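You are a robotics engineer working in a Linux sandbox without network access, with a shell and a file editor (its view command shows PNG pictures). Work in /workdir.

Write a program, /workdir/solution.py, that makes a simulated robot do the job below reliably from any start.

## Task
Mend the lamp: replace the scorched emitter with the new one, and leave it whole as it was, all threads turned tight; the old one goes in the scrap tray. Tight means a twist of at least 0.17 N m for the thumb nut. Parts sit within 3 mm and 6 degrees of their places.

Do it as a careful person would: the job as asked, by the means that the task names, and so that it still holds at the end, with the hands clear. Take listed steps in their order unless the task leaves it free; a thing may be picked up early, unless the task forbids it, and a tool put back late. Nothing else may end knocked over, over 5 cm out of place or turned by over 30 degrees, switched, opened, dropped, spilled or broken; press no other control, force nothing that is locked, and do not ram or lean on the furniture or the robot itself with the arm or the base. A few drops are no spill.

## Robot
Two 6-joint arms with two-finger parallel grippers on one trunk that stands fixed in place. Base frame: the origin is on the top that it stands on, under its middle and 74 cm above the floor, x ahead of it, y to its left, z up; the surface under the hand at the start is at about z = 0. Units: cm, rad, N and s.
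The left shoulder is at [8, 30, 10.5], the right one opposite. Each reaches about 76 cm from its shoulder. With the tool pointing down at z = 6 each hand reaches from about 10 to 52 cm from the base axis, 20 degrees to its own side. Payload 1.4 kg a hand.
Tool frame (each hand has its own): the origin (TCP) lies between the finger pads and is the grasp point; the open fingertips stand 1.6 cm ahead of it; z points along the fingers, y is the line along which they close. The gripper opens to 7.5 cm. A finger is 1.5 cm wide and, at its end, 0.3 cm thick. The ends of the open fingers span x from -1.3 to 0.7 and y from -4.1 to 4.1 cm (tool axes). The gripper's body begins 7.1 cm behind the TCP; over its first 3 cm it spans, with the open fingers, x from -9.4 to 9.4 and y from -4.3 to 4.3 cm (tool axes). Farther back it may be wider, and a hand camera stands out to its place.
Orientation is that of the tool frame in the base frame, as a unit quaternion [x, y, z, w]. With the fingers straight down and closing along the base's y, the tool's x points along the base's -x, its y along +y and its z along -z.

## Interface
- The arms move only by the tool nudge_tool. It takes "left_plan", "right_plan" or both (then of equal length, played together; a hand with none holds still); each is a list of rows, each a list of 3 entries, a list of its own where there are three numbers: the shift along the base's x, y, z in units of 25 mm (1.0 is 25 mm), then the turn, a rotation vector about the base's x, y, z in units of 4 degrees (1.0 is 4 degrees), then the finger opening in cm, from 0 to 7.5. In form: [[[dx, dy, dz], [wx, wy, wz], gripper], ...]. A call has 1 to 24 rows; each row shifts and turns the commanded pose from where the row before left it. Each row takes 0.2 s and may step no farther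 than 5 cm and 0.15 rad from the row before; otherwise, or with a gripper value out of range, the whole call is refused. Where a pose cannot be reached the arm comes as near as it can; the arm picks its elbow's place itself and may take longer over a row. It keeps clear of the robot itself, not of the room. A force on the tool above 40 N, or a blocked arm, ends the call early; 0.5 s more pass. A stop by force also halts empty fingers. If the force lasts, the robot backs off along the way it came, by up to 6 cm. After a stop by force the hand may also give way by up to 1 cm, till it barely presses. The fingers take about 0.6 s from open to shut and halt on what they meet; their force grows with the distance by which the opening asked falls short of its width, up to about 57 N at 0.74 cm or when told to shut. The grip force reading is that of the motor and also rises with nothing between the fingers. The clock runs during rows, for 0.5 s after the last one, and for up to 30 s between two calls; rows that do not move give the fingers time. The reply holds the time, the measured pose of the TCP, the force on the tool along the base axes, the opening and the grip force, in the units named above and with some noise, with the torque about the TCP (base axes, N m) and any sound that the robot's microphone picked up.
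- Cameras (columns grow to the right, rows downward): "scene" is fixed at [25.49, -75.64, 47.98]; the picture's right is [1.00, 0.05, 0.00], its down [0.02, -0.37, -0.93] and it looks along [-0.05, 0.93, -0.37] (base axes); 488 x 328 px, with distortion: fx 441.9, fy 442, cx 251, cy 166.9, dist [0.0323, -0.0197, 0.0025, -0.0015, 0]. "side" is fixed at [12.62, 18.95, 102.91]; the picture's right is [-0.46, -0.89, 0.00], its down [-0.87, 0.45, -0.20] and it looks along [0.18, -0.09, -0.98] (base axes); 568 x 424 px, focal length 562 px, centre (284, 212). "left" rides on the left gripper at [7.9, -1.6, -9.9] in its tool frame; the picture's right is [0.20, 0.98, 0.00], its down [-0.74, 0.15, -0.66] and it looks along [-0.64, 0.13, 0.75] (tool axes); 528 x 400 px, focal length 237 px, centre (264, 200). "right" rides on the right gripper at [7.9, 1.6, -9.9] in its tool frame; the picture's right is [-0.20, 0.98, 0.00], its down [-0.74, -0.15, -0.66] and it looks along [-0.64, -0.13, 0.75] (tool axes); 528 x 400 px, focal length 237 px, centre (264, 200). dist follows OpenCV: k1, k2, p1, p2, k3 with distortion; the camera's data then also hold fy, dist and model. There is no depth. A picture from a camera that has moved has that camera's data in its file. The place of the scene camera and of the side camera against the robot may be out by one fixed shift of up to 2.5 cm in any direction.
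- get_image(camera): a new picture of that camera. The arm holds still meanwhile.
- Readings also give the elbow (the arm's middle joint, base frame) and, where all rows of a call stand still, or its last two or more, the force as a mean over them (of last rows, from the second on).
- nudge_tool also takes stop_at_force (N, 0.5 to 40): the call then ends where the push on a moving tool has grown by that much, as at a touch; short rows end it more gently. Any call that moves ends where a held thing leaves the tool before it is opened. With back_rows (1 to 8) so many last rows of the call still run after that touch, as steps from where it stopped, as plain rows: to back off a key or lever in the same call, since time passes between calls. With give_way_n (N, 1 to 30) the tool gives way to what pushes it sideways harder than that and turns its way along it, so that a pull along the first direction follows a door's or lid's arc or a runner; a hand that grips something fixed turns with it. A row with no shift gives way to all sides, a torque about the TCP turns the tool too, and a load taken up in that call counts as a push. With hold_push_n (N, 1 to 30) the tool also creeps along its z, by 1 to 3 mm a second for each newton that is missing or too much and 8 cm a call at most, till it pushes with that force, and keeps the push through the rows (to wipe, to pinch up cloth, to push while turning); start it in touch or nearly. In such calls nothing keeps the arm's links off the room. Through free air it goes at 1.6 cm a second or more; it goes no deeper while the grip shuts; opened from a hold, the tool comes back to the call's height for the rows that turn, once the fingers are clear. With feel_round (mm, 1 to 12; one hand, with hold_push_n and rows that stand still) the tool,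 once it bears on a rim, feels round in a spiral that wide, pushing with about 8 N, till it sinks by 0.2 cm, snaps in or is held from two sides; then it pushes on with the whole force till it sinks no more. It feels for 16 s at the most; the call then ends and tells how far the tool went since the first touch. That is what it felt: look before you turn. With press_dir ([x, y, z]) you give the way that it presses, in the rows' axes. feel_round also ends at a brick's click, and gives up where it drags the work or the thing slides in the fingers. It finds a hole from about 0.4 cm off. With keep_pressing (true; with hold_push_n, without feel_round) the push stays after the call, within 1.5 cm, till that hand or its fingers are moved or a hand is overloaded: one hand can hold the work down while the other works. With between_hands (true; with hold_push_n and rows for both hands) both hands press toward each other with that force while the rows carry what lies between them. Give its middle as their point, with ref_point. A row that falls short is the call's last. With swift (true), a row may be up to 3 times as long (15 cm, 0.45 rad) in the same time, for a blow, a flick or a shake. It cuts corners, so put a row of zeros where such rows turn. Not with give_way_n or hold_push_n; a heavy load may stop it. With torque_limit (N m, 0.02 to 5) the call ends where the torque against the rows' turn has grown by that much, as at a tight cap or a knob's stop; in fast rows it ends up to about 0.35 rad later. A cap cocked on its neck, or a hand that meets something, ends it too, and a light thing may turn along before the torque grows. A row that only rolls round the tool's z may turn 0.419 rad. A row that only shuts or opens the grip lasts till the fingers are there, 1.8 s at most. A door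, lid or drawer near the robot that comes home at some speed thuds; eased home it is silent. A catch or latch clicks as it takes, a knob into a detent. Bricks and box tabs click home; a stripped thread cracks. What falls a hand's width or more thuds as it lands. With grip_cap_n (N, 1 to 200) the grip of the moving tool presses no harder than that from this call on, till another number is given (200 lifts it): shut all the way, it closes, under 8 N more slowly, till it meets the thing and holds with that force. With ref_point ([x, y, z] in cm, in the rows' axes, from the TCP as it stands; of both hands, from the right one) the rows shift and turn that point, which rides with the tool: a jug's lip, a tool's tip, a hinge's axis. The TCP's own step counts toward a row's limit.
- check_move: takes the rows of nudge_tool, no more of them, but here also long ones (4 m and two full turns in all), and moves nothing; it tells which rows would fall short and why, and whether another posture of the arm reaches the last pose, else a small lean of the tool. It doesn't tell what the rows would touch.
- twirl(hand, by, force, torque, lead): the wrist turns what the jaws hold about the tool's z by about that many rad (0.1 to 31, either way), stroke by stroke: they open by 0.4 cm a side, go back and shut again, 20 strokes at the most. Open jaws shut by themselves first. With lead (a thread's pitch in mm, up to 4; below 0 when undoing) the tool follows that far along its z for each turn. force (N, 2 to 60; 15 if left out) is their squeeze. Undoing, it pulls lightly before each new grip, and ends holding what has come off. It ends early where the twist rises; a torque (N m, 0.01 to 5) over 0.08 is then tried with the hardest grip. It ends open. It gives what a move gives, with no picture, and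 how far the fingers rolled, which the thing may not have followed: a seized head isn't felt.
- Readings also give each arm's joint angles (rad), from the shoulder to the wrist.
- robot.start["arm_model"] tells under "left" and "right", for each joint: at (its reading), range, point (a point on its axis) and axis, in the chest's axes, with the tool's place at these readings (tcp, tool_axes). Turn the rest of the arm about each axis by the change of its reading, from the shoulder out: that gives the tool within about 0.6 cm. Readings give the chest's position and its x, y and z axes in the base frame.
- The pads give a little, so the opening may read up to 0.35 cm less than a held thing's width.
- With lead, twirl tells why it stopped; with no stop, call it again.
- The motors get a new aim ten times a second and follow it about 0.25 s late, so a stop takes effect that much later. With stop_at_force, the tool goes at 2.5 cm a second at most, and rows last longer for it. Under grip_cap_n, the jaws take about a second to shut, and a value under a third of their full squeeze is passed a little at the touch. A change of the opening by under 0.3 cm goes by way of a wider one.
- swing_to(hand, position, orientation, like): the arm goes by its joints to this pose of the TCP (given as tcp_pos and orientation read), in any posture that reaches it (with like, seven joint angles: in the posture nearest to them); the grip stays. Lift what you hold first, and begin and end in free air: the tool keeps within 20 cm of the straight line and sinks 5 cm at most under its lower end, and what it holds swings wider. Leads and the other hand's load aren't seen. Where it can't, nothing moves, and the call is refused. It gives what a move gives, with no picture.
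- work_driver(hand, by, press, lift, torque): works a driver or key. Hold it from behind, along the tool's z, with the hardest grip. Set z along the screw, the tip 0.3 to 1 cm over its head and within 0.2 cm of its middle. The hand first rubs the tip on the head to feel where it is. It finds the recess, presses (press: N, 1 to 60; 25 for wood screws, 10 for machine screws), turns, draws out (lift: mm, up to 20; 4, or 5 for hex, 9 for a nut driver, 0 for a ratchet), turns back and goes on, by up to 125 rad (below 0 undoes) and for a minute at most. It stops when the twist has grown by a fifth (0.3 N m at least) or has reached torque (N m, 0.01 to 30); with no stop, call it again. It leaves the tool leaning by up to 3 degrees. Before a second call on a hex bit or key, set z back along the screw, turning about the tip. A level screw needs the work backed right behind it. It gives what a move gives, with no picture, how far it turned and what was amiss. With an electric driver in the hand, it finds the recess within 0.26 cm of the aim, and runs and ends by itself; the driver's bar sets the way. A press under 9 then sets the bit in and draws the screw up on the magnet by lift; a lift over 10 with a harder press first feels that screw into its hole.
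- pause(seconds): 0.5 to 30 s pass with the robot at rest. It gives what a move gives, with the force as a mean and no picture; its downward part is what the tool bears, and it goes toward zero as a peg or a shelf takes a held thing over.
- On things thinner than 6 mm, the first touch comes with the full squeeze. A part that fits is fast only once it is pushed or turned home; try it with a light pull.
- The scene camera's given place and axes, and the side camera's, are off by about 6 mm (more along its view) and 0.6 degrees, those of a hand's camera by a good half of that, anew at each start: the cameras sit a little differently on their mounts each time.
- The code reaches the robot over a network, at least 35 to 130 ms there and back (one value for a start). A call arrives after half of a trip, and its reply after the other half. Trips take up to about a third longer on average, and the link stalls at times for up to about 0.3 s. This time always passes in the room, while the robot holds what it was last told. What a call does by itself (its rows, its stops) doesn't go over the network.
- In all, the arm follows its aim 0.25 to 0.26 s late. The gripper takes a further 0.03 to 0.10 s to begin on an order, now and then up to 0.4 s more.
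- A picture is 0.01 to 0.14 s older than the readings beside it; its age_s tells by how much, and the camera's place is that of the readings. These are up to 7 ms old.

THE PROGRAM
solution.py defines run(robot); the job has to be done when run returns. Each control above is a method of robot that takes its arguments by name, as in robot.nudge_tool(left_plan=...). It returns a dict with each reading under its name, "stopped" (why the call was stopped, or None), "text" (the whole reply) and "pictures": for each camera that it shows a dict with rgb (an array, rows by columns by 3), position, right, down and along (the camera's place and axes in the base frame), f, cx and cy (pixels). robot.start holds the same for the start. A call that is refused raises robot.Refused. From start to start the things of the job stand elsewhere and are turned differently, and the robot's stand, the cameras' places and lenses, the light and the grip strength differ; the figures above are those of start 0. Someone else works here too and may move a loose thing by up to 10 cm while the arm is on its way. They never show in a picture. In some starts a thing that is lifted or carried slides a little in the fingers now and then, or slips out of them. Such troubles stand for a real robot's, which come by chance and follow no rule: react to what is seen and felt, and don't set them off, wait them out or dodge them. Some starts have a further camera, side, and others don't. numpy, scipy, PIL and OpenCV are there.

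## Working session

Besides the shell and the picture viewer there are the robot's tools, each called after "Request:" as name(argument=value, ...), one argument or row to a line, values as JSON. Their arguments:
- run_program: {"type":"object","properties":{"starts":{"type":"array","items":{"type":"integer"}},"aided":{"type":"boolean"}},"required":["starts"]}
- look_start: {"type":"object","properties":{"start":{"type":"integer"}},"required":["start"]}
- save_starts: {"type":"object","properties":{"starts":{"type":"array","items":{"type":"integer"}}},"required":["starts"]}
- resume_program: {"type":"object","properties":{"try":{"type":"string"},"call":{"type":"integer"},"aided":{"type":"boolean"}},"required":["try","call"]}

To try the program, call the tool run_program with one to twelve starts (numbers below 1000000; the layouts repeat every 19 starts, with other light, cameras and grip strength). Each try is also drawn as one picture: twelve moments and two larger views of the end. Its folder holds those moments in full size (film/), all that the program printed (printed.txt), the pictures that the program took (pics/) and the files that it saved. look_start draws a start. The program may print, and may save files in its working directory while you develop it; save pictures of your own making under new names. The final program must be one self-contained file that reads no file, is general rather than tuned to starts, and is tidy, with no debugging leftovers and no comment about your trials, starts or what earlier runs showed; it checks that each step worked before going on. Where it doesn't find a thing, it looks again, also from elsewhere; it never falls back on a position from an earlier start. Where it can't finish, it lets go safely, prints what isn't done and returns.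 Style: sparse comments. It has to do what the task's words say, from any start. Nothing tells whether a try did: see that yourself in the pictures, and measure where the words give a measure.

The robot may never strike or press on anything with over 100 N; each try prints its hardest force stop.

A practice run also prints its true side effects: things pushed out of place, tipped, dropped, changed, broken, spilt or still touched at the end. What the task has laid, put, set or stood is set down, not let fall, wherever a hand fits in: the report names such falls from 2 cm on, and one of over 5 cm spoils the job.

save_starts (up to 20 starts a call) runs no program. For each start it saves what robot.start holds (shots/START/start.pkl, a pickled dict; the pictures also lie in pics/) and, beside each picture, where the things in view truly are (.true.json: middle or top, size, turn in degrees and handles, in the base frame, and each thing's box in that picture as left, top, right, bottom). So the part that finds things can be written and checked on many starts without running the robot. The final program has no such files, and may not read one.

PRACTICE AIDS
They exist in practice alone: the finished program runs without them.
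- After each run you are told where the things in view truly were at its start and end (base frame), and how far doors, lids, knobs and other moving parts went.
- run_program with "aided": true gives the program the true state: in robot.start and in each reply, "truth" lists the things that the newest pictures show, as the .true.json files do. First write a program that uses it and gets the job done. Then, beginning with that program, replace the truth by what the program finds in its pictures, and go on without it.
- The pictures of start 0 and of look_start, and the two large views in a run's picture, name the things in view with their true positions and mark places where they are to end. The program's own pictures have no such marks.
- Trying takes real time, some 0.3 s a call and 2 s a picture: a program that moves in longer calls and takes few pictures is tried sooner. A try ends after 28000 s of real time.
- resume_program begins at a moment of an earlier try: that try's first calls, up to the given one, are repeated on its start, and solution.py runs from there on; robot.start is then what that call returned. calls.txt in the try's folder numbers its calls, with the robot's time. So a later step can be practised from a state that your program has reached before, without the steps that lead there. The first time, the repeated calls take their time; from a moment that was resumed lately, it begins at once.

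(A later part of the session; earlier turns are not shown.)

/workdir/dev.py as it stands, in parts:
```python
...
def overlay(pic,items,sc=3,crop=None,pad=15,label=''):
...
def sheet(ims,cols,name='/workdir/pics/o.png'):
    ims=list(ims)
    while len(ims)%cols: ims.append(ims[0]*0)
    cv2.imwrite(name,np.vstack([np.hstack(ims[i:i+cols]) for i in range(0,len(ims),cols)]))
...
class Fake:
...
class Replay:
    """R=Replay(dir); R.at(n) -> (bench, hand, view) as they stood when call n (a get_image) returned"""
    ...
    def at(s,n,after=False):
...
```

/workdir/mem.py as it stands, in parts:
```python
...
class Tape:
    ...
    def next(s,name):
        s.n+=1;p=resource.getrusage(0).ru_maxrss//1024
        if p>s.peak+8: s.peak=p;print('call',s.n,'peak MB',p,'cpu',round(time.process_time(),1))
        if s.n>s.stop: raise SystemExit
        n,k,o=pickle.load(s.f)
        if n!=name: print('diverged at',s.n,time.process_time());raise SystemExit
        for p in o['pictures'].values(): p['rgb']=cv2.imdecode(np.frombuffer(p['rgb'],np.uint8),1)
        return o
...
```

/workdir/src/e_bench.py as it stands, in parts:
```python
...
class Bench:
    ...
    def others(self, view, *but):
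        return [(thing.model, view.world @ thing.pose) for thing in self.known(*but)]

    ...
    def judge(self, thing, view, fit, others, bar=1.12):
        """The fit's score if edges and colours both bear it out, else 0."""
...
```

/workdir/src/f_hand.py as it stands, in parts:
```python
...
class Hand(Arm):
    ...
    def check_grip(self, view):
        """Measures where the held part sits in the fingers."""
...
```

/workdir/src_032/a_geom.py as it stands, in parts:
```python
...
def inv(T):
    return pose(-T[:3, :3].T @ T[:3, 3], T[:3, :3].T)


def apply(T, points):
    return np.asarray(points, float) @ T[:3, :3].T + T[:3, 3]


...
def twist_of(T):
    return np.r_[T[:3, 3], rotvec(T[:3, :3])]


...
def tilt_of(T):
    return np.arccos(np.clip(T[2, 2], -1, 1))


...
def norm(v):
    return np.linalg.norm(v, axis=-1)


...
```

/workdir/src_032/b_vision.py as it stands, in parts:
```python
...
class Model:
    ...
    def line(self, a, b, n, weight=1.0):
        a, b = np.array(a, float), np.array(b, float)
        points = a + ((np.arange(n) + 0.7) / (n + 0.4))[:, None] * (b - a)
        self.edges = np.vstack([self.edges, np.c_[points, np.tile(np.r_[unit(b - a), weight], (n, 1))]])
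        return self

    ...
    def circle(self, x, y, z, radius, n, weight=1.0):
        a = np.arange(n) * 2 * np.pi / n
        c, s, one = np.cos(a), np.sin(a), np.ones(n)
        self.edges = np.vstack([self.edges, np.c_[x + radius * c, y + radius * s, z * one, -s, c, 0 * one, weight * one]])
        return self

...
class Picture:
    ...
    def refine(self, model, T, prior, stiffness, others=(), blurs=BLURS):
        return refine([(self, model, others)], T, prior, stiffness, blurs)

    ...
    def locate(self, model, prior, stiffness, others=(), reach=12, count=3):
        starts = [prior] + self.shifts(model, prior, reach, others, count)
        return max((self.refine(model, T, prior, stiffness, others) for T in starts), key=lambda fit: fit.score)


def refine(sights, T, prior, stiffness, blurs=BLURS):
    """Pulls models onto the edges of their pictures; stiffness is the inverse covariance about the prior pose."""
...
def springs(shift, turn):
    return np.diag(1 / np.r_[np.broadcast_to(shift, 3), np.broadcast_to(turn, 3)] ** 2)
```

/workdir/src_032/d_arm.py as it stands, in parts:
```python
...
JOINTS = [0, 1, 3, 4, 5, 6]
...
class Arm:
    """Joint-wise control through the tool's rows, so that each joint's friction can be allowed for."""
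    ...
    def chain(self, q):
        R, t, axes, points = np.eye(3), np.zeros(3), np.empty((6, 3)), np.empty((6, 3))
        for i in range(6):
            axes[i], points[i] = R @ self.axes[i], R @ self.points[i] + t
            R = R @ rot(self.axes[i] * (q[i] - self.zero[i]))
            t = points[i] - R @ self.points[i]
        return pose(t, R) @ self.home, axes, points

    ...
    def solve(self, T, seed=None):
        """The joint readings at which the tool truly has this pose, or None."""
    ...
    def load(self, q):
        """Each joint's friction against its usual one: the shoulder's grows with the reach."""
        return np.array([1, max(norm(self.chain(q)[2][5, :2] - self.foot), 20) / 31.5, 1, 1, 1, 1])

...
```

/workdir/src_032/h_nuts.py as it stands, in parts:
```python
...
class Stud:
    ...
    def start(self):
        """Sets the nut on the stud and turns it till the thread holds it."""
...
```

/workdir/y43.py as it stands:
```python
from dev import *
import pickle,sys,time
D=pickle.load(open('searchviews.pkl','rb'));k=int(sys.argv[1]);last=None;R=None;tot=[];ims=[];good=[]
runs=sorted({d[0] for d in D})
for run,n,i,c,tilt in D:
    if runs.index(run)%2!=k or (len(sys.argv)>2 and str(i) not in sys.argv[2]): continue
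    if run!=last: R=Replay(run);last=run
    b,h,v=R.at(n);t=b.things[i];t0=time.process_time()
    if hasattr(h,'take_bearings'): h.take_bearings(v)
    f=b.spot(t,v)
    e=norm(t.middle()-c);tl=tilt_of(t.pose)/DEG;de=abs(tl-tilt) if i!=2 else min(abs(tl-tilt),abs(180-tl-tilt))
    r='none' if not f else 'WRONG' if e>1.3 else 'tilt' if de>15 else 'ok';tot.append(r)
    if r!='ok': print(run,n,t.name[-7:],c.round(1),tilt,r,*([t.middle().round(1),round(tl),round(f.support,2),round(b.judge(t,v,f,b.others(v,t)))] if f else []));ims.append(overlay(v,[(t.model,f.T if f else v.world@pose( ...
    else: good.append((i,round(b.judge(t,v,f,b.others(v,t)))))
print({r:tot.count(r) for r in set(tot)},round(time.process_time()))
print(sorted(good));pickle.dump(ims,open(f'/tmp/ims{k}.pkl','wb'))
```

```bash
cd /workdir && cp -r src src_033 && cat y55.py && cat y57.py && sed -n 1,200p dev.py
```

```text
from dev import *
import glob,pickle
np.set_printoptions(precision=3,suppress=True,legacy='1.25',linewidth=170)
def samp(v,P): return cv2.remap(v.rgb,v.project(P).astype(np.float32)[None],None,cv2.INTER_LINEAR)[0]
rows=[]
for d in sorted(glob.glob('runs/02[578]*')+glob.glob('runs/03*')):
    try: R=Replay(d[5:])
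    except Exception: continue
    for n in R.shots:
        S=R.L[min(n+1,len(R.L)-1)][2]['state']
        if not S or not any(h[3]==2 for h in S['hands'].values()): continue
        t=[t['tilt'] for t in R.L[n][2]['truth'] if t['name']=='window frame'] if 'truth' in R.L[n][2] else [0]
        if not t or 15<t[0]<165: continue
        if norm(S['things'][2][0][:2,3]-S['things'][0][0][:2,3])<3: continue
        b,h,v=R.at(n,True);g=b.frame.grip
        if tilt_of(g)<2.8: continue
        T=h.mount@inv(g);eye=inv(T)[:3,3];a0=np.arctan2(-eye[1],-eye[0])
        A=a0+np.linspace(-.7,.7,30)
        W=[np.log(np.mean(samp(v,apply(T,np.c_[1.5*np.cos(A),1.5*np.sin(A),0*A+z])),0)+4) for z in (.3,.5,.7)]
        face=np.log(np.median(samp(v,apply(T,np.c_[2*np.cos(A),2*np.sin(A),0*A+1])),0)+4)
        fing=np.log(np.median(v.rgb[v.blind>0],0)+4)
        rows.append((d[5:],n,t[0]>90,np.array(W+[face,fing])))
pickle.dump(rows,open('wall.pkl','wb'))
from dev import *
import glob,pickle,sys
rows=[]
for d in sorted(glob.glob('runs/03[23]*'))[int(sys.argv[1])::2]:
    R=Replay(d[5:]);lastq=np.zeros(6)
    c=[t['centre'] for t in R.st['truth'] if t['name']=='window frame'][0]
    for n in R.shots:
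        S=R.L[min(n+1,len(R.L)-1)][2]['state']
        if not S or S['things'][0][0] is None: continue
        name=R.L[n][1]['camera'];q=np.array(next(x[2] for x in R.L[n::-1] if name+'_joint angles' in x[2])[name+'_joint angles'])[JOINTS]
        if abs(q-lastq).max()<.15: continue
        lastq=q;b,h,v=R.at(n,True)
        model,mounted=BODY,[t for t in b.known() if t.mounted]
        for t in mounted: model=model.plus(t.model,inv(b.lamp.pose)@t.pose)
        oth=b.others(v,b.lamp,*mounted);P=v.world@b.lamp.pose
        if v.visible(model,P,oth)[1].sum()<120 or norm(P[:3,3])>32: continue
        f=v.locate(model,P,springs(1.5,.1),oth,40,4)
        if f.support<.5: continue
        f=v.refine(model,f.T,f.T,springs(1.5,.1),oth)
        Lt=flat(c[0],c[1],0,np.pi*round(yaw_of(b.lamp.pose)/np.pi))
        rows.append(dict(run=d[5:],n=n,q=h.q,T=Lt@inv(f.T)@h.mount,fT=f.T,cov=f.cov,sup=f.support,usual=h.usual_bias,name=name,mount=h.mount,Lt=Lt,Lb=b.lamp.pose))
    print(d,len(rows),flush=True)
pickle.dump(rows,open(f'bias{sys.argv[1]}.pkl','wb'))
import glob,os
def LOG(*x):
    if VERB[0]: print(*x)
VERB=[0]
from util import *
for _f in sorted(glob.glob('/workdir/src/*.py')): exec(compile(open(_f).read(),_f,'exec'))
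def overlay(pic,items,sc=3,crop=None,pad=15,label=''):
    im=cv2.resize(np.clip(pic.rgb,0,255).astype(np.uint8)[...,::-1],None,fx=sc,fy=sc,interpolation=cv2.INTER_CUBIC);U=[]
    cols=[(0,0,255),(0,255,0),(255,0,255),(0,255,255),(255,255,0)]
    for i,(m,T,*oth) in enumerate(items):
        rows,keep=pic.visible(m,T,*oth);uv=pic.project(apply(T,rows[keep,:3]));U.append(uv)
        for u in uv: cv2.circle(im,tuple(np.round(((u+0.5)*sc-0.5)*16).astype(int)),14,cols[i%5],-1,cv2.LINE_AA,4)
    if crop is not None:
        U=np.vstack(U) if U else np.zeros((0,2))
        if len(crop)==2:
            c=(U.min(0)+U.max(0))/2 if len(U) else pic.size/2
            a=np.clip(c-np.array(crop)/2,0,pic.size-np.array(crop)).astype(int);crop=[*a,*(a+crop)]
        im=im[int(crop[1]*sc):int(crop[1]*sc)+int((crop[3]-crop[1])*sc),int(crop[0]*sc):int(crop[0]*sc)+int((crop[2]-crop[0])*sc)].copy()
    cv2.putText(im,label,(3,14),0,0.5,(0,255,255),1)
    return im
def sheet(ims,cols,name='/workdir/pics/o.png'):
    ims=list(ims)
    while len(ims)%cols: ims.append(ims[0]*0)
    cv2.imwrite(name,np.vstack([np.hstack(ims[i:i+cols]) for i in range(0,len(ims),cols)]))
def tool_of(o,h): return pose(o[h+'_tcp_pos'],Rotation.from_quat(o[h+'_orientation']).as_matrix())
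def bundle(build,par,sig,views,blurs=(2,1.5,1,1,.7,.7,.5,.5,.5)):
    """views: dicts with pic,T,prior,K,arg,others"""
    names=list(par);x=np.array([par[n] for n in names],float);x0=x.copy();S=np.diag([1/sig.get(n,sig['*'])**2 for n in names])
    for blur in blurs:
        A=S.copy();b=-S@(x-x0);keepv=[];cache={}
        for v in views:
            for pic,arg,oth in v['s']:
                if arg not in cache: cache[arg]=[build(dict(zip(names,x+d)),arg) for d in np.vstack([0*x,1e-3*np.eye(len(x))])]
            f=refine([(p,cache[a][0],o) for p,a,o in v['s']],v['T'],v['prior'],v['K'],(blur,));T=v['T']=f.T;v['fit']=f
            if f.support<v.get('min',0.1): continue
            acc=[]
            for pic,arg,oth in v['s']:
                ms=cache[arg];rows,keep=pic.visible(ms[0],T,oth);rows=rows[keep]
                if len(rows)<8: continue
                uv,n=pic.normals(rows,T);where,merit=pic.crossings(uv,n,np.ceil(2+2*blur))
                bel=merit*np.exp(-.5*(where/blur)**2);sh=bel/(bel.sum(1,keepdims=True)+.15)*rows[:,6:]/blur**2
                eye=inv(T)[:3,3]
                acc.append((sh.sum(1,keepdims=True),(sh*where).sum(1),pic.jacobian(rows,T,n),np.array([((pic.project(apply(T,m.samples(eye)[keep,:3]))-uv)*n).sum(1)/1e-3 for m in ms[1:]]).T))
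            w,r,J,G=[np.concatenate(z) for z in zip(*acc)]
            H=np.linalg.inv(J.T@(J*w)+v['K']);C=G.T@(J*w)
            A+=G.T@(G*w)-C@H@C.T;b+=G.T@r-C@H@(J.T@r-v['K']@twist_of(inv(v['prior'])@T));keepv.append((v,H@C.T))
        d=np.linalg.solve(A,b);x+=d
        for v,M in keepv: v['T']=v['T']@step(-M@d)
    sd=np.sqrt(np.diag(np.linalg.inv(A)))
    print(' '.join(f'{n}={a:.3f}({s:.3f})' for n,a,s in zip(names,x,sd)))
    return dict(zip(names,x))
def nominal(h):
    s=1 if h=='left' else -1
    return pose((7.9,-1.65*s,-10.0),Rotation.from_matrix(np.array([[.2*s,.98,0],[-.74,.152*s,-.657],[-.642,.132*s,.754]]).T).as_matrix())
if os.path.exists('/workdir/pics/o.png'): os.remove('/workdir/pics/o.png')
class Fake:
    def __init__(s,start): s.start=start
def views(run,hands=None):
    L=load(run);st=L[0][2];A={};out=[];last=st
    for i,(n,k,o) in enumerate(L):
        if n=='get_image':
            h=k['camera']
            if h not in('left','right') or (hands and h not in hands): continue
            if h not in A:
                a=A[h]=Arm(Fake(st),h);a.mount=find_mount([(Picture(st['pictures'][h]),a.gap)],a.mount,a.side).T
            a=A[h];a.read(last);out.append((i,a,lambda d=o['pictures'][h],a=a,g=a.gap,q=a.q:View(d,a.mount,g,q,a.forward(q+a.bias))))
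        elif 'left_joint angles' in o: last=o
    return out
class Replay:
    """R=Replay(dir); R.at(n) -> (bench, hand, view) as they stood when call n (a get_image) returned"""
    def __init__(s,run):
        s.L=load(glob.glob(f'/workdir/runs/{run}*')[0],pics=False);st=s.L[0][2]
        for p in st['pictures'].values(): p['rgb']=s.dec(p)
        s.bench=Bench();s.hands={};s.st=st;s.shots=[i for i,(n,k,o) in enumerate(s.L) if n=='get_image']
    def dec(s,p): return cv2.imdecode(np.frombuffer(p['rgb'],np.uint8),1)
    def at(s,n,after=False):
        _,k,o=s.L[n];name=k['camera'];b=s.bench
        if name not in s.hands:
            sf=Hand.study_fingers;Hand.study_fingers=lambda *a:0;s.hands[name]=Hand(Fake(s.st),name,b);Hand.study_fingers=sf
        h=s.hands[name];S=s.L[min(n+after,len(s.L)-1)][2]['state']
        h.read(next(x[2] for x in s.L[n::-1] if name+'_joint angles' in x[2]))
        for t,(t.pose,t.grip,t.lost) in zip(b.things,S['things']): t.mirages=[]
        h.mount,h.usual_bias,bias,held,h.opening=S['hands'][name];h.held=None if held is None else b.things[held];h.bias=bias if after else h.usual_bias
        for t,(t.mounted,t.settled) in zip(b.things,S.get('flags',[])): pass
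        for a in {'bare','seen','fenced'}&set(S): setattr(b,a,np.unpackbits(S[a])[:len(CELLS)].reshape(MAP_SHAPE).astype(bool))
        if 'fences' in S: import zlib;b.fences=np.frombuffer(zlib.decompress(S['fences']),np.uint8).reshape(MAP_SHAPE).astype(float)
        elif not b.new.pose is None: b.fences=100.*getattr(b,'fenced',0*b.bare);b.fence(h.foot,FOOT_RADIUS,FOOT_HEIGHT);b.chart();b.mark_leaflet()
        b.chart();d=dict(o['pictures'][name]);d['rgb']=s.dec(d);s.data=d
        if h.held: h.held.pose=h.tool()@inv(h.held.grip)
        return b,h,View(d,h.mount,h.gap,h.q,h.tool())
def commands(run):
    """per nudge call: (n, q before, joint commands per row (incl. SAG), q after)"""
    L=load(glob.glob(f'/workdir/runs/{run}*')[0],pics=False);st=L[0][2]
    for p in st['pictures'].values(): p['rgb']=cv2.imdecode(np.frombuffer(p['rgb'],np.uint8),1)
    name=[k['camera'] for n,k,o in L if n=='get_image'][-1];a=Arm(Fake(st),name);T=a.sent.copy();qc=a.q;out=[]
    for i,(n,k,o) in enumerate(L):
        q0=a.q
        if n=='swing_to': T=pose(k['position'],Rotation.from_quat(k['orientation']).as_matrix());a.read(o)
        if n=='nudge_tool' and name+'_plan' in k:
            C=[]
            for d,w,g in k[name+'_plan']:
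                T=pose(T[:3,3]+2.5*np.array(d),rot(np.array(w)*4*DEG)@T[:3,:3]);s=a.solve(T,qc);qc=qc if s is None else s;C.append(qc)
            a.read(o);out.append((i,q0,np.array(C),a.q))
    return a,out
def chartpic(b,sc=5):
    im=np.zeros(MAP_SHAPE+(3,),np.uint8);im[...,2]=np.clip(b.heights*10,0,255);im[b.bare]=(90,90,0);im[~b.seen]=(120,0,60)
    im[(b.distance(CELLS+.3*Z,b.known())<0).reshape(MAP_SHAPE)]=(0,255,255)
    im=cv2.resize(im[::-1,::-1],None,fx=sc,fy=sc,interpolation=0)
    for x in range(0,80,10): cv2.putText(im,str(x),(0,sc*(84-x)+4),0,.4,(255,255,255))
    for y in range(-80,90,20): cv2.putText(im,str(y),(sc*(89-y)-8,10),0,.4,(255,255,255))
    return im
```

```bash
cd /workdir && cat > y58.py <<'E'
from dev import *
import pickle
np.set_printoptions(precision=2,suppress=True,legacy='1.25',linewidth=170)
rows=sum((pickle.load(open(f'bias{i}.pkl','rb')) for i in (0,1)),[])
st=pickle.load(open('shots/0/start.pkl','rb'))
arms={}
out=[]
for run in sorted({r['run'] for r in rows}):
    R=Replay(run);rs=[r for r in rows if r['run']==run];a=Arm(Fake(R.st),rs[0]['name'])
    for r in rs:
        if r['name']!=a.name: continue
        q=a.solve(r['T'],r['q'])
        if q is None: continue
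        T,axes,pts=a.chain(r['q'])
        # gravity torque of a unit mass at the tool's origin and of unit offsets
        g=np.array([[axes[i]@np.cross(p-pts[i],-Z) for i in range(6)] for p in [apply(T,(0,0,-10)),apply(T,(1,0,-10)),apply(T,(0,1,-10)),apply(T,(0,0,-9))]])
        g[1:]-=g[0]
        out.append(dict(run=run,n=r['n'],q=r['q'],b=q-r['q'],usual=r['usual'],g=g,sd=np.sqrt(np.diag(r['cov'])),sup=r['sup'],name=r['name'],T=T,Tt=r['T']))
pickle.dump(out,open('bias.pkl','wb'))
print(a.limits,a.axes,a.points,a.zero)
E
python y58.py && cat > y59.py <<'E'
import pickle,numpy as np,cv2
DEG=np.pi/180
o=pickle.load(open('bias.pkl','rb'))
runs=sorted({r['run'] for r in o})
B=np.array([r['b'] for r in o])/DEG;G=np.array([r['g'] for r in o]);Q=np.array([r['q'] for r in o]);I=np.array([runs.index(r['run']) for r in o])
for i in range(len(runs)): B[I==i]-=np.median(B[I==i],0)
def plot(x,y,lab):
    im=np.full((260,380,3),255,np.uint8);x0,x1=x.min(),x.max()
    for v in range(-15,16,5): cv2.line(im,(0,130-8*v),(380,130-8*v),(220,220,220))
    u=int(10+360*(0-x0)/(x1-x0));cv2.line(im,(u,0),(u,260),(200,200,200))
    for a,b,i in zip(x,y,I): cv2.circle(im,(int(10+360*(a-x0)/(x1-x0)),int(130-8*b)),1,tuple(int(c) for c in np.random.default_rng(i).integers(0,220,3)),-1)
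    cv2.putText(im,f'{lab} {x0:.1f}..{x1:.1f}',(5,15),0,.5,(0,0,0));return im
ims=[plot(Q[:,0],B[:,0],'b0 vs q0')]+[plot(G[:,0,j],B[:,j],f'b{j} vs g') for j in range(1,5)]+[plot(G[:,1,5],B[:,5],'b5 vs gx')]
ims+=[plot(Q[:,j],B[:,j],f'b{j} vs q') for j in (3,4,5)]
cv2.imwrite('pics/o.png',np.vstack([np.hstack(ims[i:i+3]) for i in (0,3,6)]))
E
python y59.py
```

```text
[[-2.58  3.02]
 [-1.54  2.06]
 [ 0.03  3.05]
 [-1.54  1.54]
 [ 0.03  3.11]
 [-2.06  2.06]] [[ 0.    0.    1.  ]
 [-0.01  1.    0.  ]
 [-0.01  1.    0.  ]
 [-0.01  1.    0.  ]
 [-1.   -0.01  0.02]
 [-0.02  0.02 -1.  ]] [[  6.02 -29.99   6.4 ]
 [  8.02 -29.97  10.49]
 [ 19.55 -29.87  34.24]
 [ 44.7  -29.64  36.05]
 [ 48.51 -29.61  28.58]
 [ 44.49 -29.58  25.12]] [ 0.01  0.45  1.29  1.42  1.55 -0.01]
```

View /workdir/pics/o.png

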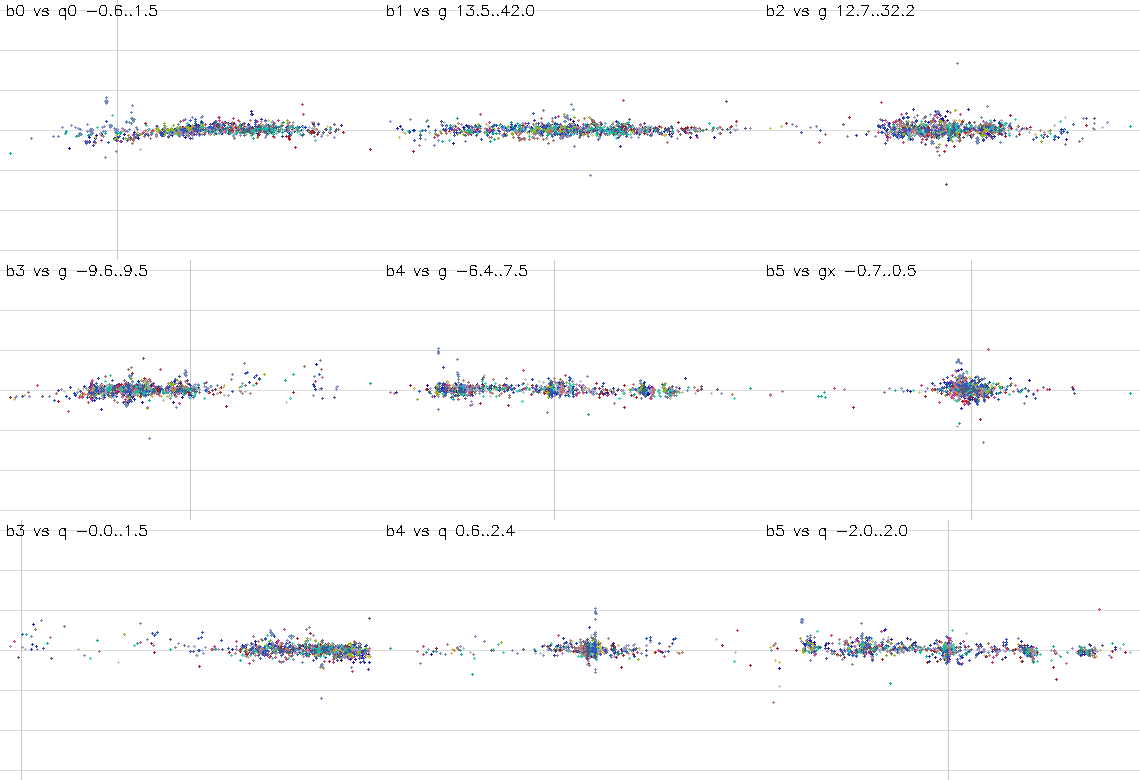

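```bash
cd /workdir && cat y36.py; cat ev.sh dr.sh; cat > y60.py <<'E'
from dev import *
import glob
np.set_printoptions(precision=2,suppress=True,legacy='1.25',linewidth=170)
for d in sorted(glob.glob('runs/033*')):
    R=Replay(d[5:])
    for n in R.shots:
        S=R.L[min(n+1,len(R.L)-1)][2]['state']
        if not S: continue
        hh=[h for h in S['hands'].values() if h[3] is not None]
        if not hh: continue
        i=hh[0][3];T,g,_=S['things'][i];tool=T@g
        if tilt_of(tool)>np.pi-0.4: continue
        name=R.L[n][1]['camera'];q=np.array(next(x[2] for x in R.L[n::-1] if name+'_joint angles' in x[2])[name+'_joint angles'])[JOINTS]
        th=R.bench.things[i];m=apply(T,th.model.middle)
        t=sorted(R.L[n][2]['truth'],key=lambda t:norm(np.array(t.get('centre',(0,0,0)))-m))
        if not t: continue
        t=t[0]
        print(d[14:],n,th.name[:8],'q',q,'tooltilt',round(180-tilt_of(tool)/DEG),'bel',round(tilt_of(T)/DEG),'true',t.get('tilt'),np.array(t['centre'])-m)
E
python y60.py | head -70
```

```text
# y36.py run idx from to : believed and true pose at each picture
from dev import *
import sys
R=Replay(sys.argv[1]);i=int(sys.argv[2]);last=None
name=Bench().things[i].name
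for n in R.shots:
    if int(sys.argv[3])<=n<=int(sys.argv[4]):
        S=R.L[min(n+1,len(R.L)-1)][2]['state'];T,g,lost=S['things'][i];m=apply(T,Bench().things[i].model.middle) if last is None else apply(T,mid)
        if last is None: mid=Bench().things[i].model.middle
        tr=[t for t in R.L[n][2]['truth'] if t['name']==name]
        t=min(tr,key=lambda t:norm(t['centre']-m)) if tr else None
        held=any(h[3]==i for h in S['hands'].values())
        s=f"{'H' if held else 'L' if lost else ' '} {m.round(1)} {tilt_of(T)/DEG:.0f} | {t and t['centre']} {t and t['tilt']} {t and t['yaw']}"
        key=(held,lost,round(tilt_of(T)/DEG/8),str(t and np.round(t['centre'])),t and round(t['tilt']/8))
        if key!=last: print(n,s)
        last=key
#!/bin/bash
for d in runs/$1*; do echo "== $d"; awk '$3=="STEP"{printf "[%s %s %s %s] ",$1,$4,$6,$7} $3=="TROUBLE"||$3=="FOUND"||$3=="SAYS"{printf "\n   %s\n",substr($0,1,120)} /Error/{print}' $d/out.txt | grep -v '^$' | uniq -f2 | head -${2:-24}; done
#!/bin/bash
for d in runs/$1*; do echo "== $d"; awk '$3=="DROP"{printf "%s ",$1;f=""} $3=="FOUND"{f=f" "$NF} $3=="TROUBLE"{f=f" T"} $3=="RESULT"{print $1,$4,$6,$7"s",$8,$9,$10,$11,$12,$13,$14,"|",substr(f,1,60)} /Error|Interrupt:/{print}' $d/out.txt | tr -s ' '; done
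300 165 scorched q [-0.03 -0.25  2.28  1.09  1.07 -1.48] tooltilt 26 bel 0 true 1 [0.42 0.94 0.21]
300 244 new emit q [1.17 0.04 2.29 0.5  2.31 1.16] tooltilt 48 bel 178 true 179 [-0.07  0.92 -0.2 ]
300 246 new emit q [-0.53  0.67  1.4   1.38  1.07  0.98] tooltilt 31 bel 88 true 100 [0.74 0.48 0.16]
300 281 new emit q [0.13 0.41 1.81 1.07 2.46 1.8 ] tooltilt 55 bel 91 true 90 [ 0.7   1.24 -0.16]
300 283 new emit q [-0.51  0.65  1.47  1.3   1.09  1.  ] tooltilt 29 bel 7 true 7 [ 0.81  0.99 -0.14]
300 314 new emit q [-0.47  0.05  2.22  0.45  0.76 -0.96] tooltilt 48 bel 7 true 3 [-0.09  0.84  0.6 ]
300 360 window f q [-0.12  0.61  1.61  1.21  0.97  1.36] tooltilt 35 bel 10 true 10 [ 0.6   1.04 -0.08]
300 362 window f q [-0.99  0.5   1.72  1.29  1.08  0.85] tooltilt 33 bel 0 true 1 [ 0.89  0.75 -0.14]
300 444 window f q [ 0.65 -0.32  2.55  0.28  1.19 -0.55] tooltilt 40 bel 172 true 172 [ 0.12  0.75 -0.08]
300 446 window f q [ 0.96 -0.6   2.61  0.59  1.12 -0.51] tooltilt 37 bel 180 true 179 [ 0.13  0.64 -0.01]
300 459 window f q [ 0.84 -0.74  2.81  0.4   0.95 -0.54] tooltilt 48 bel 179 true 180 [ 0.14  0.56 -0.1 ]
300 461 window f q [-0.12  0.41  1.78  1.38  1.99 -0.73] tooltilt 36 bel 84 true 97 [ 1.27  2.05 -0.05]
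301 164 scorched q [ 0.27 -0.17  2.25  0.61  1.78  0.38] tooltilt 28 bel 55 true 2 [0.33 0.08 0.51]
301 196 new emit q [0.62 0.42 1.69 0.82 2.   1.05] tooltilt 28 bel 1 true 1 [ 0.55 -0.05 -0.03]
301 198 new emit q [0.66 0.28 1.82 0.75 1.95 0.85] tooltilt 27 bel 1 true 2 [ 0.54 -0.18  0.02]
301 241 new emit q [0.66 0.34 1.79 0.81 1.93 0.99] tooltilt 24 bel 179 true 179 [ 0.57 -0.12 -0.1 ]
301 256 new emit q [-0.16 -0.2   2.6  -0.12  1.58 -0.08] tooltilt 47 bel 167 true 178 [0.56 0.25 0.4 ]
301 258 new emit q [-0.77  0.69  1.31  1.32  1.1   0.88] tooltilt 28 bel 92 true 102 [ 1.1  -0.37  0.34]
301 272 new emit q [-0.16  0.49  1.69  1.04  2.5   1.59] tooltilt 55 bel 91 true 90 [ 1.06  0.17 -0.16]
301 274 new emit q [-0.88  0.45  1.78  0.95  1.05  1.33] tooltilt 29 bel 7 true 6 [1.1  0.03 0.14]
301 354 window f q [-0.85 -0.56  2.66  0.39  1.1  -0.63] tooltilt 43 bel 1 true 179 [ 0.99  0.05 -0.  ]
301 490 thumb nu q [ 1.29  0.52  1.64  1.29  2.22 -0.59] tooltilt 42 bel 91 true 90 [ 0.27 -0.26 -0.6 ]
301 492 thumb nu q [ 0.83 -0.11  2.34  0.56  0.79 -1.17] tooltilt 47 bel 5 true 7 [ 0.63 -0.62  0.07]
301 533 thumb nu q [ 1.05 -0.4   2.53  0.52  1.73  1.2 ] tooltilt 28 bel 90 true 90 [ 0.51 -0.29 -0.1 ]
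301 548 thumb nu q [ 1.5  -0.31  2.53  0.81  2.38  1.36] tooltilt 48 bel 86 true 90 [ 0.89 -0.31 -0.25]
301 550 thumb nu q [ 1.14  0.45  1.77  1.36  1.67 -0.36] tooltilt 28 bel 11 true 15 [ 0.66  0.07 -0.36]
302 214 new emit q [ 0.02  0.54  1.63  1.    0.7  -1.49] tooltilt 48 bel 179 true 179 [-1.56 -0.43 -0.15]
302 216 new emit q [-0.08  0.54  1.69  1.36  2.04 -0.82] tooltilt 35 bel 86 true 97 [-0.86 -0.7   0.11]
302 231 new emit q [-0.87  0.24  2.04  1.14  0.63 -1.81] tooltilt 54 bel 89 true 90 [-1.22 -0.26 -0.08]
302 233 new emit q [-0.11  0.48  1.77  1.26  1.97 -0.89] tooltilt 29 bel 6 true 7 [-1.1  -0.37 -0.28]
302 314 window f q [ 0.24 -0.23  2.52  0.54  0.74 -0.5 ] tooltilt 50 bel 158 true 158 [-1.46 -0.07  0.06]
302 316 window f q [ 1.02 -0.28  2.48  0.38  1.09 -0.49] tooltilt 43 bel 179 true 178 [-1.57 -0.02 -0.14]
302 327 window f q [ 1.01 -0.29  2.63  0.16  1.05 -0.47] tooltilt 48 bel 179 true 179 [-1.56  0.19 -0.19]
302 329 window f q [ 1.01 -0.32  2.58  0.23  1.07 -0.47] tooltilt 48 bel 180 true 179 [-1.58  0.   -0.23]
302 341 window f q [ 1.01 -0.29  2.64  0.13  1.05 -0.46] tooltilt 49 bel 179 true 179 [-1.52  0.19 -0.18]
302 343 window f q [ 1.09  0.2   1.98  1.39  1.94 -0.76] tooltilt 30 bel 101 true 101 [-1.53 -0.33 -0.07]
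302 501 thumb nu q [ 0.69 -0.04  2.45 -0.04  1.4  -0.12] tooltilt 48 bel 176 true 180 [-1.66 -0.2  -0.15]
302 503 thumb nu q [0.51 0.66 1.44 1.38 1.15 0.99] tooltilt 27 bel 104 true 105 [-1.52 -0.29 -0.53]
302 520 thumb nu q [1.08 0.39 1.8  1.09 2.31 1.69] tooltilt 44 bel 84 true 90 [-1.24 -0.03 -0.34]
302 522 thumb nu q [0.61 0.58 1.59 1.27 1.09 0.97] tooltilt 29 bel 15 true 17 [-1.54 -0.28 -0.61]
303 255 new emit q [ 0.48 -0.18  2.4   0.21  0.8  -0.6 ] tooltilt 57 bel 176 true 165 [-0.3  -0.79 -0.44]
303 257 new emit q [ 1.17  0.13  2.21  1.19  2.05 -0.61] tooltilt 36 bel 91 true 74 [ 0.15 -0.35  0.38]
303 270 new emit q [ 0.13 -0.16  2.34  1.17  0.94 -1.9 ] tooltilt 37 bel 91 true 90 [0.32 0.15 0.18]
303 272 new emit q [ 1.    0.08  2.21  1.17  1.91 -0.73] tooltilt 27 bel 25 true 26 [-0.02  0.11 -0.12]
303 453 thumb nu q [1.21 0.51 1.6  0.8  2.3  1.25] tooltilt 44 bel 178 true 180 [ 0.17 -0.05 -0.53]
303 455 thumb nu q [1.07 0.32 2.   1.34 1.29 0.45] tooltilt 34 bel 88 true 103 [ 0.66  0.54 -0.17]
304 198 new emit q [ 0.33 -0.46  2.66  0.44  1.12 -0.64] tooltilt 40 bel 178 true 178 [-1.23  0.6   0.01]
304 200 new emit q [-0.03  0.44  1.87  1.36  2.06 -0.77] tooltilt 37 bel 82 true 102 [-0.82 -0.45 -0.03]
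304 215 new emit q [-0.93  0.05  2.26  1.09  0.67 -1.85] tooltilt 54 bel 90 true 90 [-1.22  0.39  0.03]
304 217 new emit q [-0.06  0.35  1.96  1.22  1.99 -0.85] tooltilt 30 bel 6 true 7 [-1.14  0.29 -0.25]
305 227 new emit q [ 0.35  0.17  1.86  0.94  0.77 -1.23] tooltilt 46 bel 46 true 45 [-0.95  0.14 -0.03]
305 245 new emit q [0.56 0.5  1.58 0.94 1.94 1.16] tooltilt 24 bel 1 true 1 [-0.95  0.21 -0.1 ]
305 247 new emit q [ 0.28 -0.35  2.4   0.88  1.89  0.95] tooltilt 24 bel 0 true 1 [-0.87  0.49  0.17]
305 294 window f q [-0.56  0.35  1.78  1.39  1.77 -0.56] tooltilt 23 bel 154 true 27 [-0.49  0.29 -0.32]
306 221 new emit q [ 1.17  0.36  1.73  1.29  2.03 -1.16] tooltilt 31 bel 49 true 49 [-1.13  0.54 -0.19]
306 251 new emit q [ 0.65 -0.57  2.81  0.13  1.67  0.1 ] tooltilt 47 bel 168 true 179 [-1.23  0.19  0.41]
306 253 new emit q [ 1.06  0.12  2.21  1.2   1.91 -0.67] tooltilt 30 bel 92 true 103 [-0.96  0.66  0.16]
306 268 new emit q [-0.05 -0.18  2.43  1.2   0.73 -1.95] tooltilt 48 bel 90 true 90 [-0.55  0.32  0.12]
306 270 new emit q [ 1.15 -0.02  2.38  1.02  2.01 -1.1 ] tooltilt 30 bel 12 true 12 [-0.86  0.34 -0.09]
306 327 window f q [ 0.69 -0.15  2.48  0.3   0.85 -0.26] tooltilt 48 bel 158 true 158 [-1.13  0.04  0.03]
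306 329 window f q [ 1.12  0.01  2.27  0.26  1.09 -0.48] tooltilt 43 bel 179 true 177 [-1.11 -0.54 -0.29]
306 342 window f q [ 1.16  0.06  2.34  0.02  1.1  -0.41] tooltilt 48 bel 179 true 179 [-1.08  0.   -0.34]
306 345 window f q [-0.04  0.36  1.78  1.39  1.96 -0.85] tooltilt 31 bel 90 true 102 [-0.04  1.47  0.04]
306 382 window f q [0.43 0.18 1.93 0.73 0.89 0.55] tooltilt 40 bel 39 true 139 [-1.02  0.22  0.1 ]
306 405 window f q [-0.04  0.26  1.93  1.38  2.   -0.75] tooltilt 35 bel 86 true 97 [-0.09  1.32 -0.04]
306 451 window f q [-0.09  0.6   1.56  1.27  0.95  1.35] tooltilt 36 bel 156 true 156 [-0.71  0.69  0.14]
306 454 window f q [ 0.01  0.42  1.74  1.38  1.94 -0.79] tooltilt 32 bel 154 true 152 [-0.54  0.6  -0.09]
307 285 window f q [ 0.37  0.29  1.87  0.69  0.91 -0.24] tooltilt 40 bel 143 true 38 [-0.37 -0.2   0.04]
307 287 window f q [ 0.13  0.39  1.75  1.39  2.01 -0.87] tooltilt 34 bel 96 true 84 [-0.1   0.12 -0.06]
307 323 window f q [ 0.43  0.05  2.19  0.25  1.29 -0.38] tooltilt 40 bel 150 true 30 [-0.43 -0.18  0.02]Exception ignored on flushing sys.stdout:
BrokenPipeError: [Errno 32] Broken pipe
```

```bash
cd /workdir && cat > y61.py <<'E'
from dev import *
np.set_printoptions(precision=2,suppress=True,legacy='1.25',linewidth=170)
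ims=[]
for run,n in ((300,246),(301,256),(302,216),(303,255),(306,251),(306,345),(300,461),(303,455)):
    R=Replay(f'033_start{run}');b,h,v=R.at(n);part=h.held;g0=part.grip.copy()
    prior=h.mount@inv(g0);oth=b.others(v,part)
    fit=v.locate(part.model,prior,springs(.3,.04),oth)
    j=b.judge(part,v,fit,oth)
    h.check_grip(v);T=h.mount@inv(part.grip);f2=v.refine(part.model,T,T,springs(.3,.04),oth)
    print(run,n,round(fit.support,2),round(fit.score),round(j),twist_of(inv(prior)@fit.T)/(1,1,1,DEG,DEG,DEG),round(f2.support,2),round(f2.score),twist_of(inv(prior)@T)/(1,1,1,DEG,DEG,DEG),inv(prior)[:3,3])
    ims.append(overlay(v,[(part.model,prior),(part.model,T)],2,(180,150),label=f'{run} {n}'))
sheet(ims,4)
E
python y61.py
```

```text
300 246 0.67 19 0 [ 0.   -0.09 -0.03  1.35  0.61 -0.16] 0.86 18 [ 0.02  0.07  0.4  13.58  1.29 -1.14] [  1.39 -12.78  -1.63]
301 256 0.66 18 0 [-0.11  0.03 -0.02 -0.14 -0.45 -0.18] 0.72 14 [-0.45  0.37  0.44 12.25 -1.19  9.65] [  1.66 -13.71  -1.4 ]
302 216 0.79 22 0 [ 0.03  0.26  0.02  0.15 -0.33 -0.01] 0.88 18 [ 0.03  0.53  0.41 10.6  -0.06  1.36] [ -1.48 -13.88  -1.21]
303 255 0.56 16 0 [ 0.17 -0.02  0.2  -0.26 -5.33 -0.97] 0.83 12 [ 0.89 -0.3  -0.48  0.05 10.01 -4.91] [-13.16  -1.37   3.25]
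306 251 0.69 20 0 [ 0.11  0.06 -0.1   2.09 -0.73 -0.03] 0.74 14 [  0.33  -0.17   0.35 -10.45  -0.04   6.98] [-1.68 12.46 -0.99]
306 345 0.64 31 0 [ 0.02 -0.15  0.02  0.25 -0.08 -0.23] 0.64 31 [ 0.02 -0.15  0.02  0.25 -0.08 -0.23] [-1.7  13.26 -1.11]
300 461 0.68 37 0 [ 0.02 -0.12  0.02  0.18 -0.1  -0.11] 0.91 23 [  0.34  -0.26   0.93 -10.81   0.45   4.26] [-1.33 12.57 -1.38]
303 455 0.48 7 50 [-0.06 -0.    0.01  2.15 -0.92  0.05] 0.54 4 [  -0.27    0.09    2.21   -0.24 -172.45   -0.36] [13.24  1.46 -1.21]
```

View /workdir/pics/o.png

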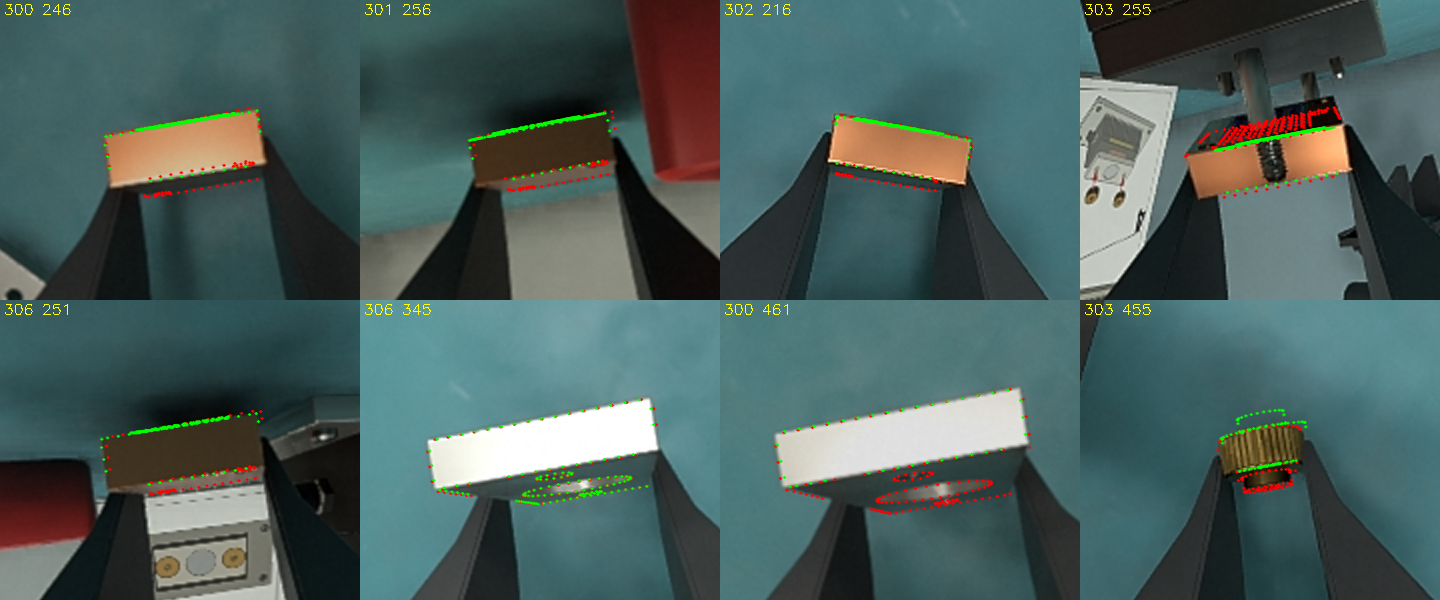

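```bash
cd /workdir && cat reg.sh y42.py; ls *.pkl | head -30; ls reg* 
```

```text
(python y43.py 0 $1 > /tmp/a0 & python y43.py 1 $1 > /tmp/a1; wait); cat /tmp/a0 /tmp/a1
python -c "
from dev import *
import pickle
sheet(sum((pickle.load(open(f'/tmp/ims{k}.pkl','rb')) for k in (0,1)),[]),6)"
# collects views in which a fallen part shows, with its true place
from dev import *
import pickle,sys
D=[]
for d in sorted(sum((glob.glob(f'runs/{r}*') for r in sys.argv[1:]),[])):
    R=Replay(os.path.basename(d));cnt={};names=[t.name for t in R.bench.things];last={}
    for n in R.shots:
        S=R.L[n][2]['state']
        if not S or S['things'][0][2] or S['things'][4][0] is None: continue
        for i in range(2,7):
            T,g,lost=S['things'][i]
            if not lost or g is None: continue
            tr=[t for t in R.L[n][2]['truth'] if t['name']==names[i]]
            if i>4: tr=[t for t in tr if norm(t['centre']-apply(S['things'][11-i][0],NUT.middle))>2]
            if not tr: continue
            key=(i,)+tuple(np.round(tr[0]['centre']))
            if cnt.get(key,0)>=3: continue
            b,h,v=R.at(n)
            lamp=[t for t in R.st['truth'] if t['name']=='window frame'][0]['centre']
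            # the program's base frame is turned about the arm's foot
            a=wrap(2*yaw_of(b.lamp.pose))/2;F=flat(*b.lamp.pose[:2,3],0,a)@flat(-lamp[0],-lamp[1])
            c=apply(F,tr[0]['centre']);p=apply(v.world,c)
            if norm(p)>32 or not v.open_to_view(p[None],b.others(v,b.things[i]))[0]: continue
            cnt[key]=cnt.get(key,0)+1
            D.append((d[5:],n,i,c,tr[0]['tilt']))
print(len(D));pickle.dump(D,open('searchviews.pkl','wb'))
bias.pkl
bias0.pkl
bias1.pkl
fing.pkl
kicks.pkl
lags.pkl
nutviews.pkl
searchviews.pkl
wall.pkl
reg.sh
```

```bash
cd /workdir && cat y43.py; python -c "
import pickle;D=pickle.load(open('searchviews.pkl','rb'));print(len(D),sorted({d[0] for d in D}))"; cp searchviews.pkl searchviews_old.pkl; time python y42.py 032 033
```

```text
from dev import *
import pickle,sys,time
D=pickle.load(open('searchviews.pkl','rb'));k=int(sys.argv[1]);last=None;R=None;tot=[];ims=[];good=[]
runs=sorted({d[0] for d in D})
for run,n,i,c,tilt in D:
    if runs.index(run)%2!=k or (len(sys.argv)>2 and str(i) not in sys.argv[2]): continue
    if run!=last: R=Replay(run);last=run
    b,h,v=R.at(n);t=b.things[i];t0=time.process_time()
    if hasattr(h,'take_bearings'): h.take_bearings(v)
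    f=b.spot(t,v)
    e=norm(t.middle()-c);tl=tilt_of(t.pose)/DEG;de=abs(tl-tilt) if i!=2 else min(abs(tl-tilt),abs(180-tl-tilt))
    r='none' if not f else 'WRONG' if e>1.3 else 'tilt' if de>15 else 'ok';tot.append(r)
    if r!='ok': print(run,n,t.name[-7:],c.round(1),tilt,r,*([t.middle().round(1),round(tl),round(f.support,2),round(b.judge(t,v,f,b.others(v,t)))] if f else []));ims.append(overlay(v,[(t.model,f.T if f else v.world@pose(c),b.others(v,t))],1,(260,200),label=f'{run[-3:]} {n} {r}'))
    else: good.append((i,round(b.judge(t,v,f,b.others(v,t)))))
print({r:tot.count(r) for r in set(tot)},round(time.process_time()))
print(sorted(good));pickle.dump(ims,open(f'/tmp/ims{k}.pkl','wb'))
81 ['030_start209', '030_start210', '030_start212', '030_start215', '030_start216', '030_start217', '030_start220', '030_start222', '030_start223', '031_start209', '031_start210', '031_start212', '031_start215', '031_start216', '031_start217', '031_start218', '031_start220', '031_start222', '031_start223']
268
real	0m33.745s
user	0m33.395s
sys	0m0.460s
```

```bash
cd /workdir && time bash reg.sh > /tmp/base.txt 2>&1; grep '^{' /tmp/base.txt
```

```text
{'tilt': 4, 'none': 5, 'WRONG': 4, 'ok': 112} 500
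{'tilt': 5, 'WRONG': 15, 'ok': 117, 'none': 6} 549
real	9m6.913s
user	17m9.612s
sys	0m20.951s
```

```bash
cd /workdir && grep -v '^\[' /tmp/base.txt | cut -c1-130; python - <<'E'
import re,numpy as np
g=sum((eval(l) for l in open('/tmp/base.txt') if l.startswith('[')),[])
for i in range(2,7):
    s=[b for a,b in g if a==i];print(i,len(s),np.percentile(s,[5,25,50,75,95]))
E
```

```text
032_start209 161 umb nut [36.1 30.3  0.8] 180 tilt [35.7 30.4  0.7] 0 0.54 90
032_start209 257 umb nut [33.6 34.3  0.8] 180 tilt [33.5 33.8  1. ] 39 0.47 84
032_start209 594 umb nut [36.9 29.2  1.2] 90 tilt [36.9 29.1  1. ] 39 0.41 112
032_start216 139 umb nut [21.7  0.4  1.2] 90 tilt [21.7  0.4  1. ] 39 0.37 113
033_start300 252 emitter [ 40.1 -37.2   2. ] 90 none
033_start300 254 emitter [ 40.1 -37.2   2. ] 90 none
033_start300 257 emitter [ 40.1 -37.2   2. ] 90 WRONG [ 39.8 -39.1   0.7] 119 0.75 119
033_start304 185 emitter [26.6 16.9  0.6] 180 none
033_start306 370 w frame [29.5 -4.8  6.8] 140 none
033_start306 476 w frame [ 30.1 -16.8   4.6] 90 WRONG [ 32.6 -16.1   4.2] 65 0.81 116
033_start306 485 w frame [ 30.1 -16.8   4.6] 90 WRONG [ 34.8 -16.1   2.8] 55 0.72 103
033_start306 495 w frame [ 30.1 -16.8   4.6] 90 WRONG [ 28.1 -14.8   3.4] 113 0.89 68
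033_start308 187 emitter [26.1 20.   0.6] 180 none
{'tilt': 4, 'none': 5, 'WRONG': 4, 'ok': 112} 500
032_start210 133 umb nut [24.6 -9.1  1.2] 90 none
032_start210 432 emitter [ 34.4 -25.7   1.4] 25 tilt [ 34.2 -26.6   1.2] 112 0.4 97
032_start215 269 umb nut [35.8 18.9  8.3] 90 WRONG [37.4 19.   6.6] 76 0.48 116
032_start215 275 umb nut [35.8 18.9  8.3] 90 none
032_start215 422 emitter [37.7  5.2  0.6] 0 WRONG [39.5  3.5  0.6] 0 0.39 126
032_start215 424 emitter [37.7  5.2  0.6] 0 WRONG [39.3  3.6  0.6] 0 0.35 120
032_start217 551 emitter [33.8 18.7  5.9] 11 none
032_start217 554 emitter [33.8 18.7  5.9] 11 WRONG [32.5 19.4  7.3] 93 0.41 85
032_start217 569 w frame [33.1 15.8  6.9] 38 WRONG [34.7 19.9  5.5] 0 0.39 76
032_start217 569 emitter [33.8 18.7  5.9] 11 WRONG [25.9 14.6  0.6] 0 0.8 151
032_start217 596 umb nut [23.8  5.2  0.9] 18 tilt [24.3  5.2  0.7] 0 0.48 112
032_start217 601 umb nut [23.8  5.2  0.9] 18 tilt [24.5  4.9  0.7] 180 0.34 105
032_start217 663 umb nut [24.7  4.4  0.8] 0 tilt [24.8  3.9  0.7] 180 0.4 128
032_start220 296 umb nut [19.  13.   0.8] 180 none
032_start220 678 w frame [39.2 21.8  0.9] 169 WRONG [39.4 21.8  2.2] 90 0.41 100
032_start223 203 umb nut [31.7 10.9  1.2] 53 WRONG [43.9 21.1  0.7] 180 0.56 116
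032_start223 203 umb nut [31.7 10.9  1.2] 53 WRONG [43.9 21.1  0.7] 180 0.57 119
032_start223 233 umb nut [31.7 10.9  1.2] 53 WRONG [44.  20.9  0.7] 180 0.57 124
033_start301 150 emitter [37.6 -6.5  1.2] 22 tilt [37.8 -6.6  0.7] 159 0.59 53
033_start303 367 w frame [33.7 -2.7  2.1] 121 none
033_start305 278 w frame [29.9 -8.6  3.7] 46 none
033_start305 326 w frame [ 39.7 -10.1   3.5] 44 WRONG [ 38.4 -10.5   2.9] 63 0.89 97
033_start307 263 w frame [35.7 -7.9  3. ] 37 WRONG [35.3 -9.8  4.1] 62 0.64 60
033_start307 338 w frame [ 33.4 -38.6   4.6] 90 WRONG [ 36.2 -63.2   0.5] 0 0.54 124
033_start307 389 w frame [ 33.4 -38.6   4.6] 90 WRONG [23.5 -7.3  4.1] 113 0.34 63
033_start307 416 w frame [ 33.4 -38.6   4.6] 90 WRONG [ 53.6 -25.    2.2] 90 0.71 85
{'tilt': 5, 'WRONG': 15, 'ok': 117, 'none': 6} 549
2 80 [139.4  165.75 183.   192.   204.05]
3 26 [107.25 134.25 141.5  154.5  168.  ]
4 62 [119.05 144.   167.   178.75 190.  ]
5 32 [107.65 113.75 121.   131.   133.45]
6 29 [ 99.4 120.  122.  126.  132.8]
```

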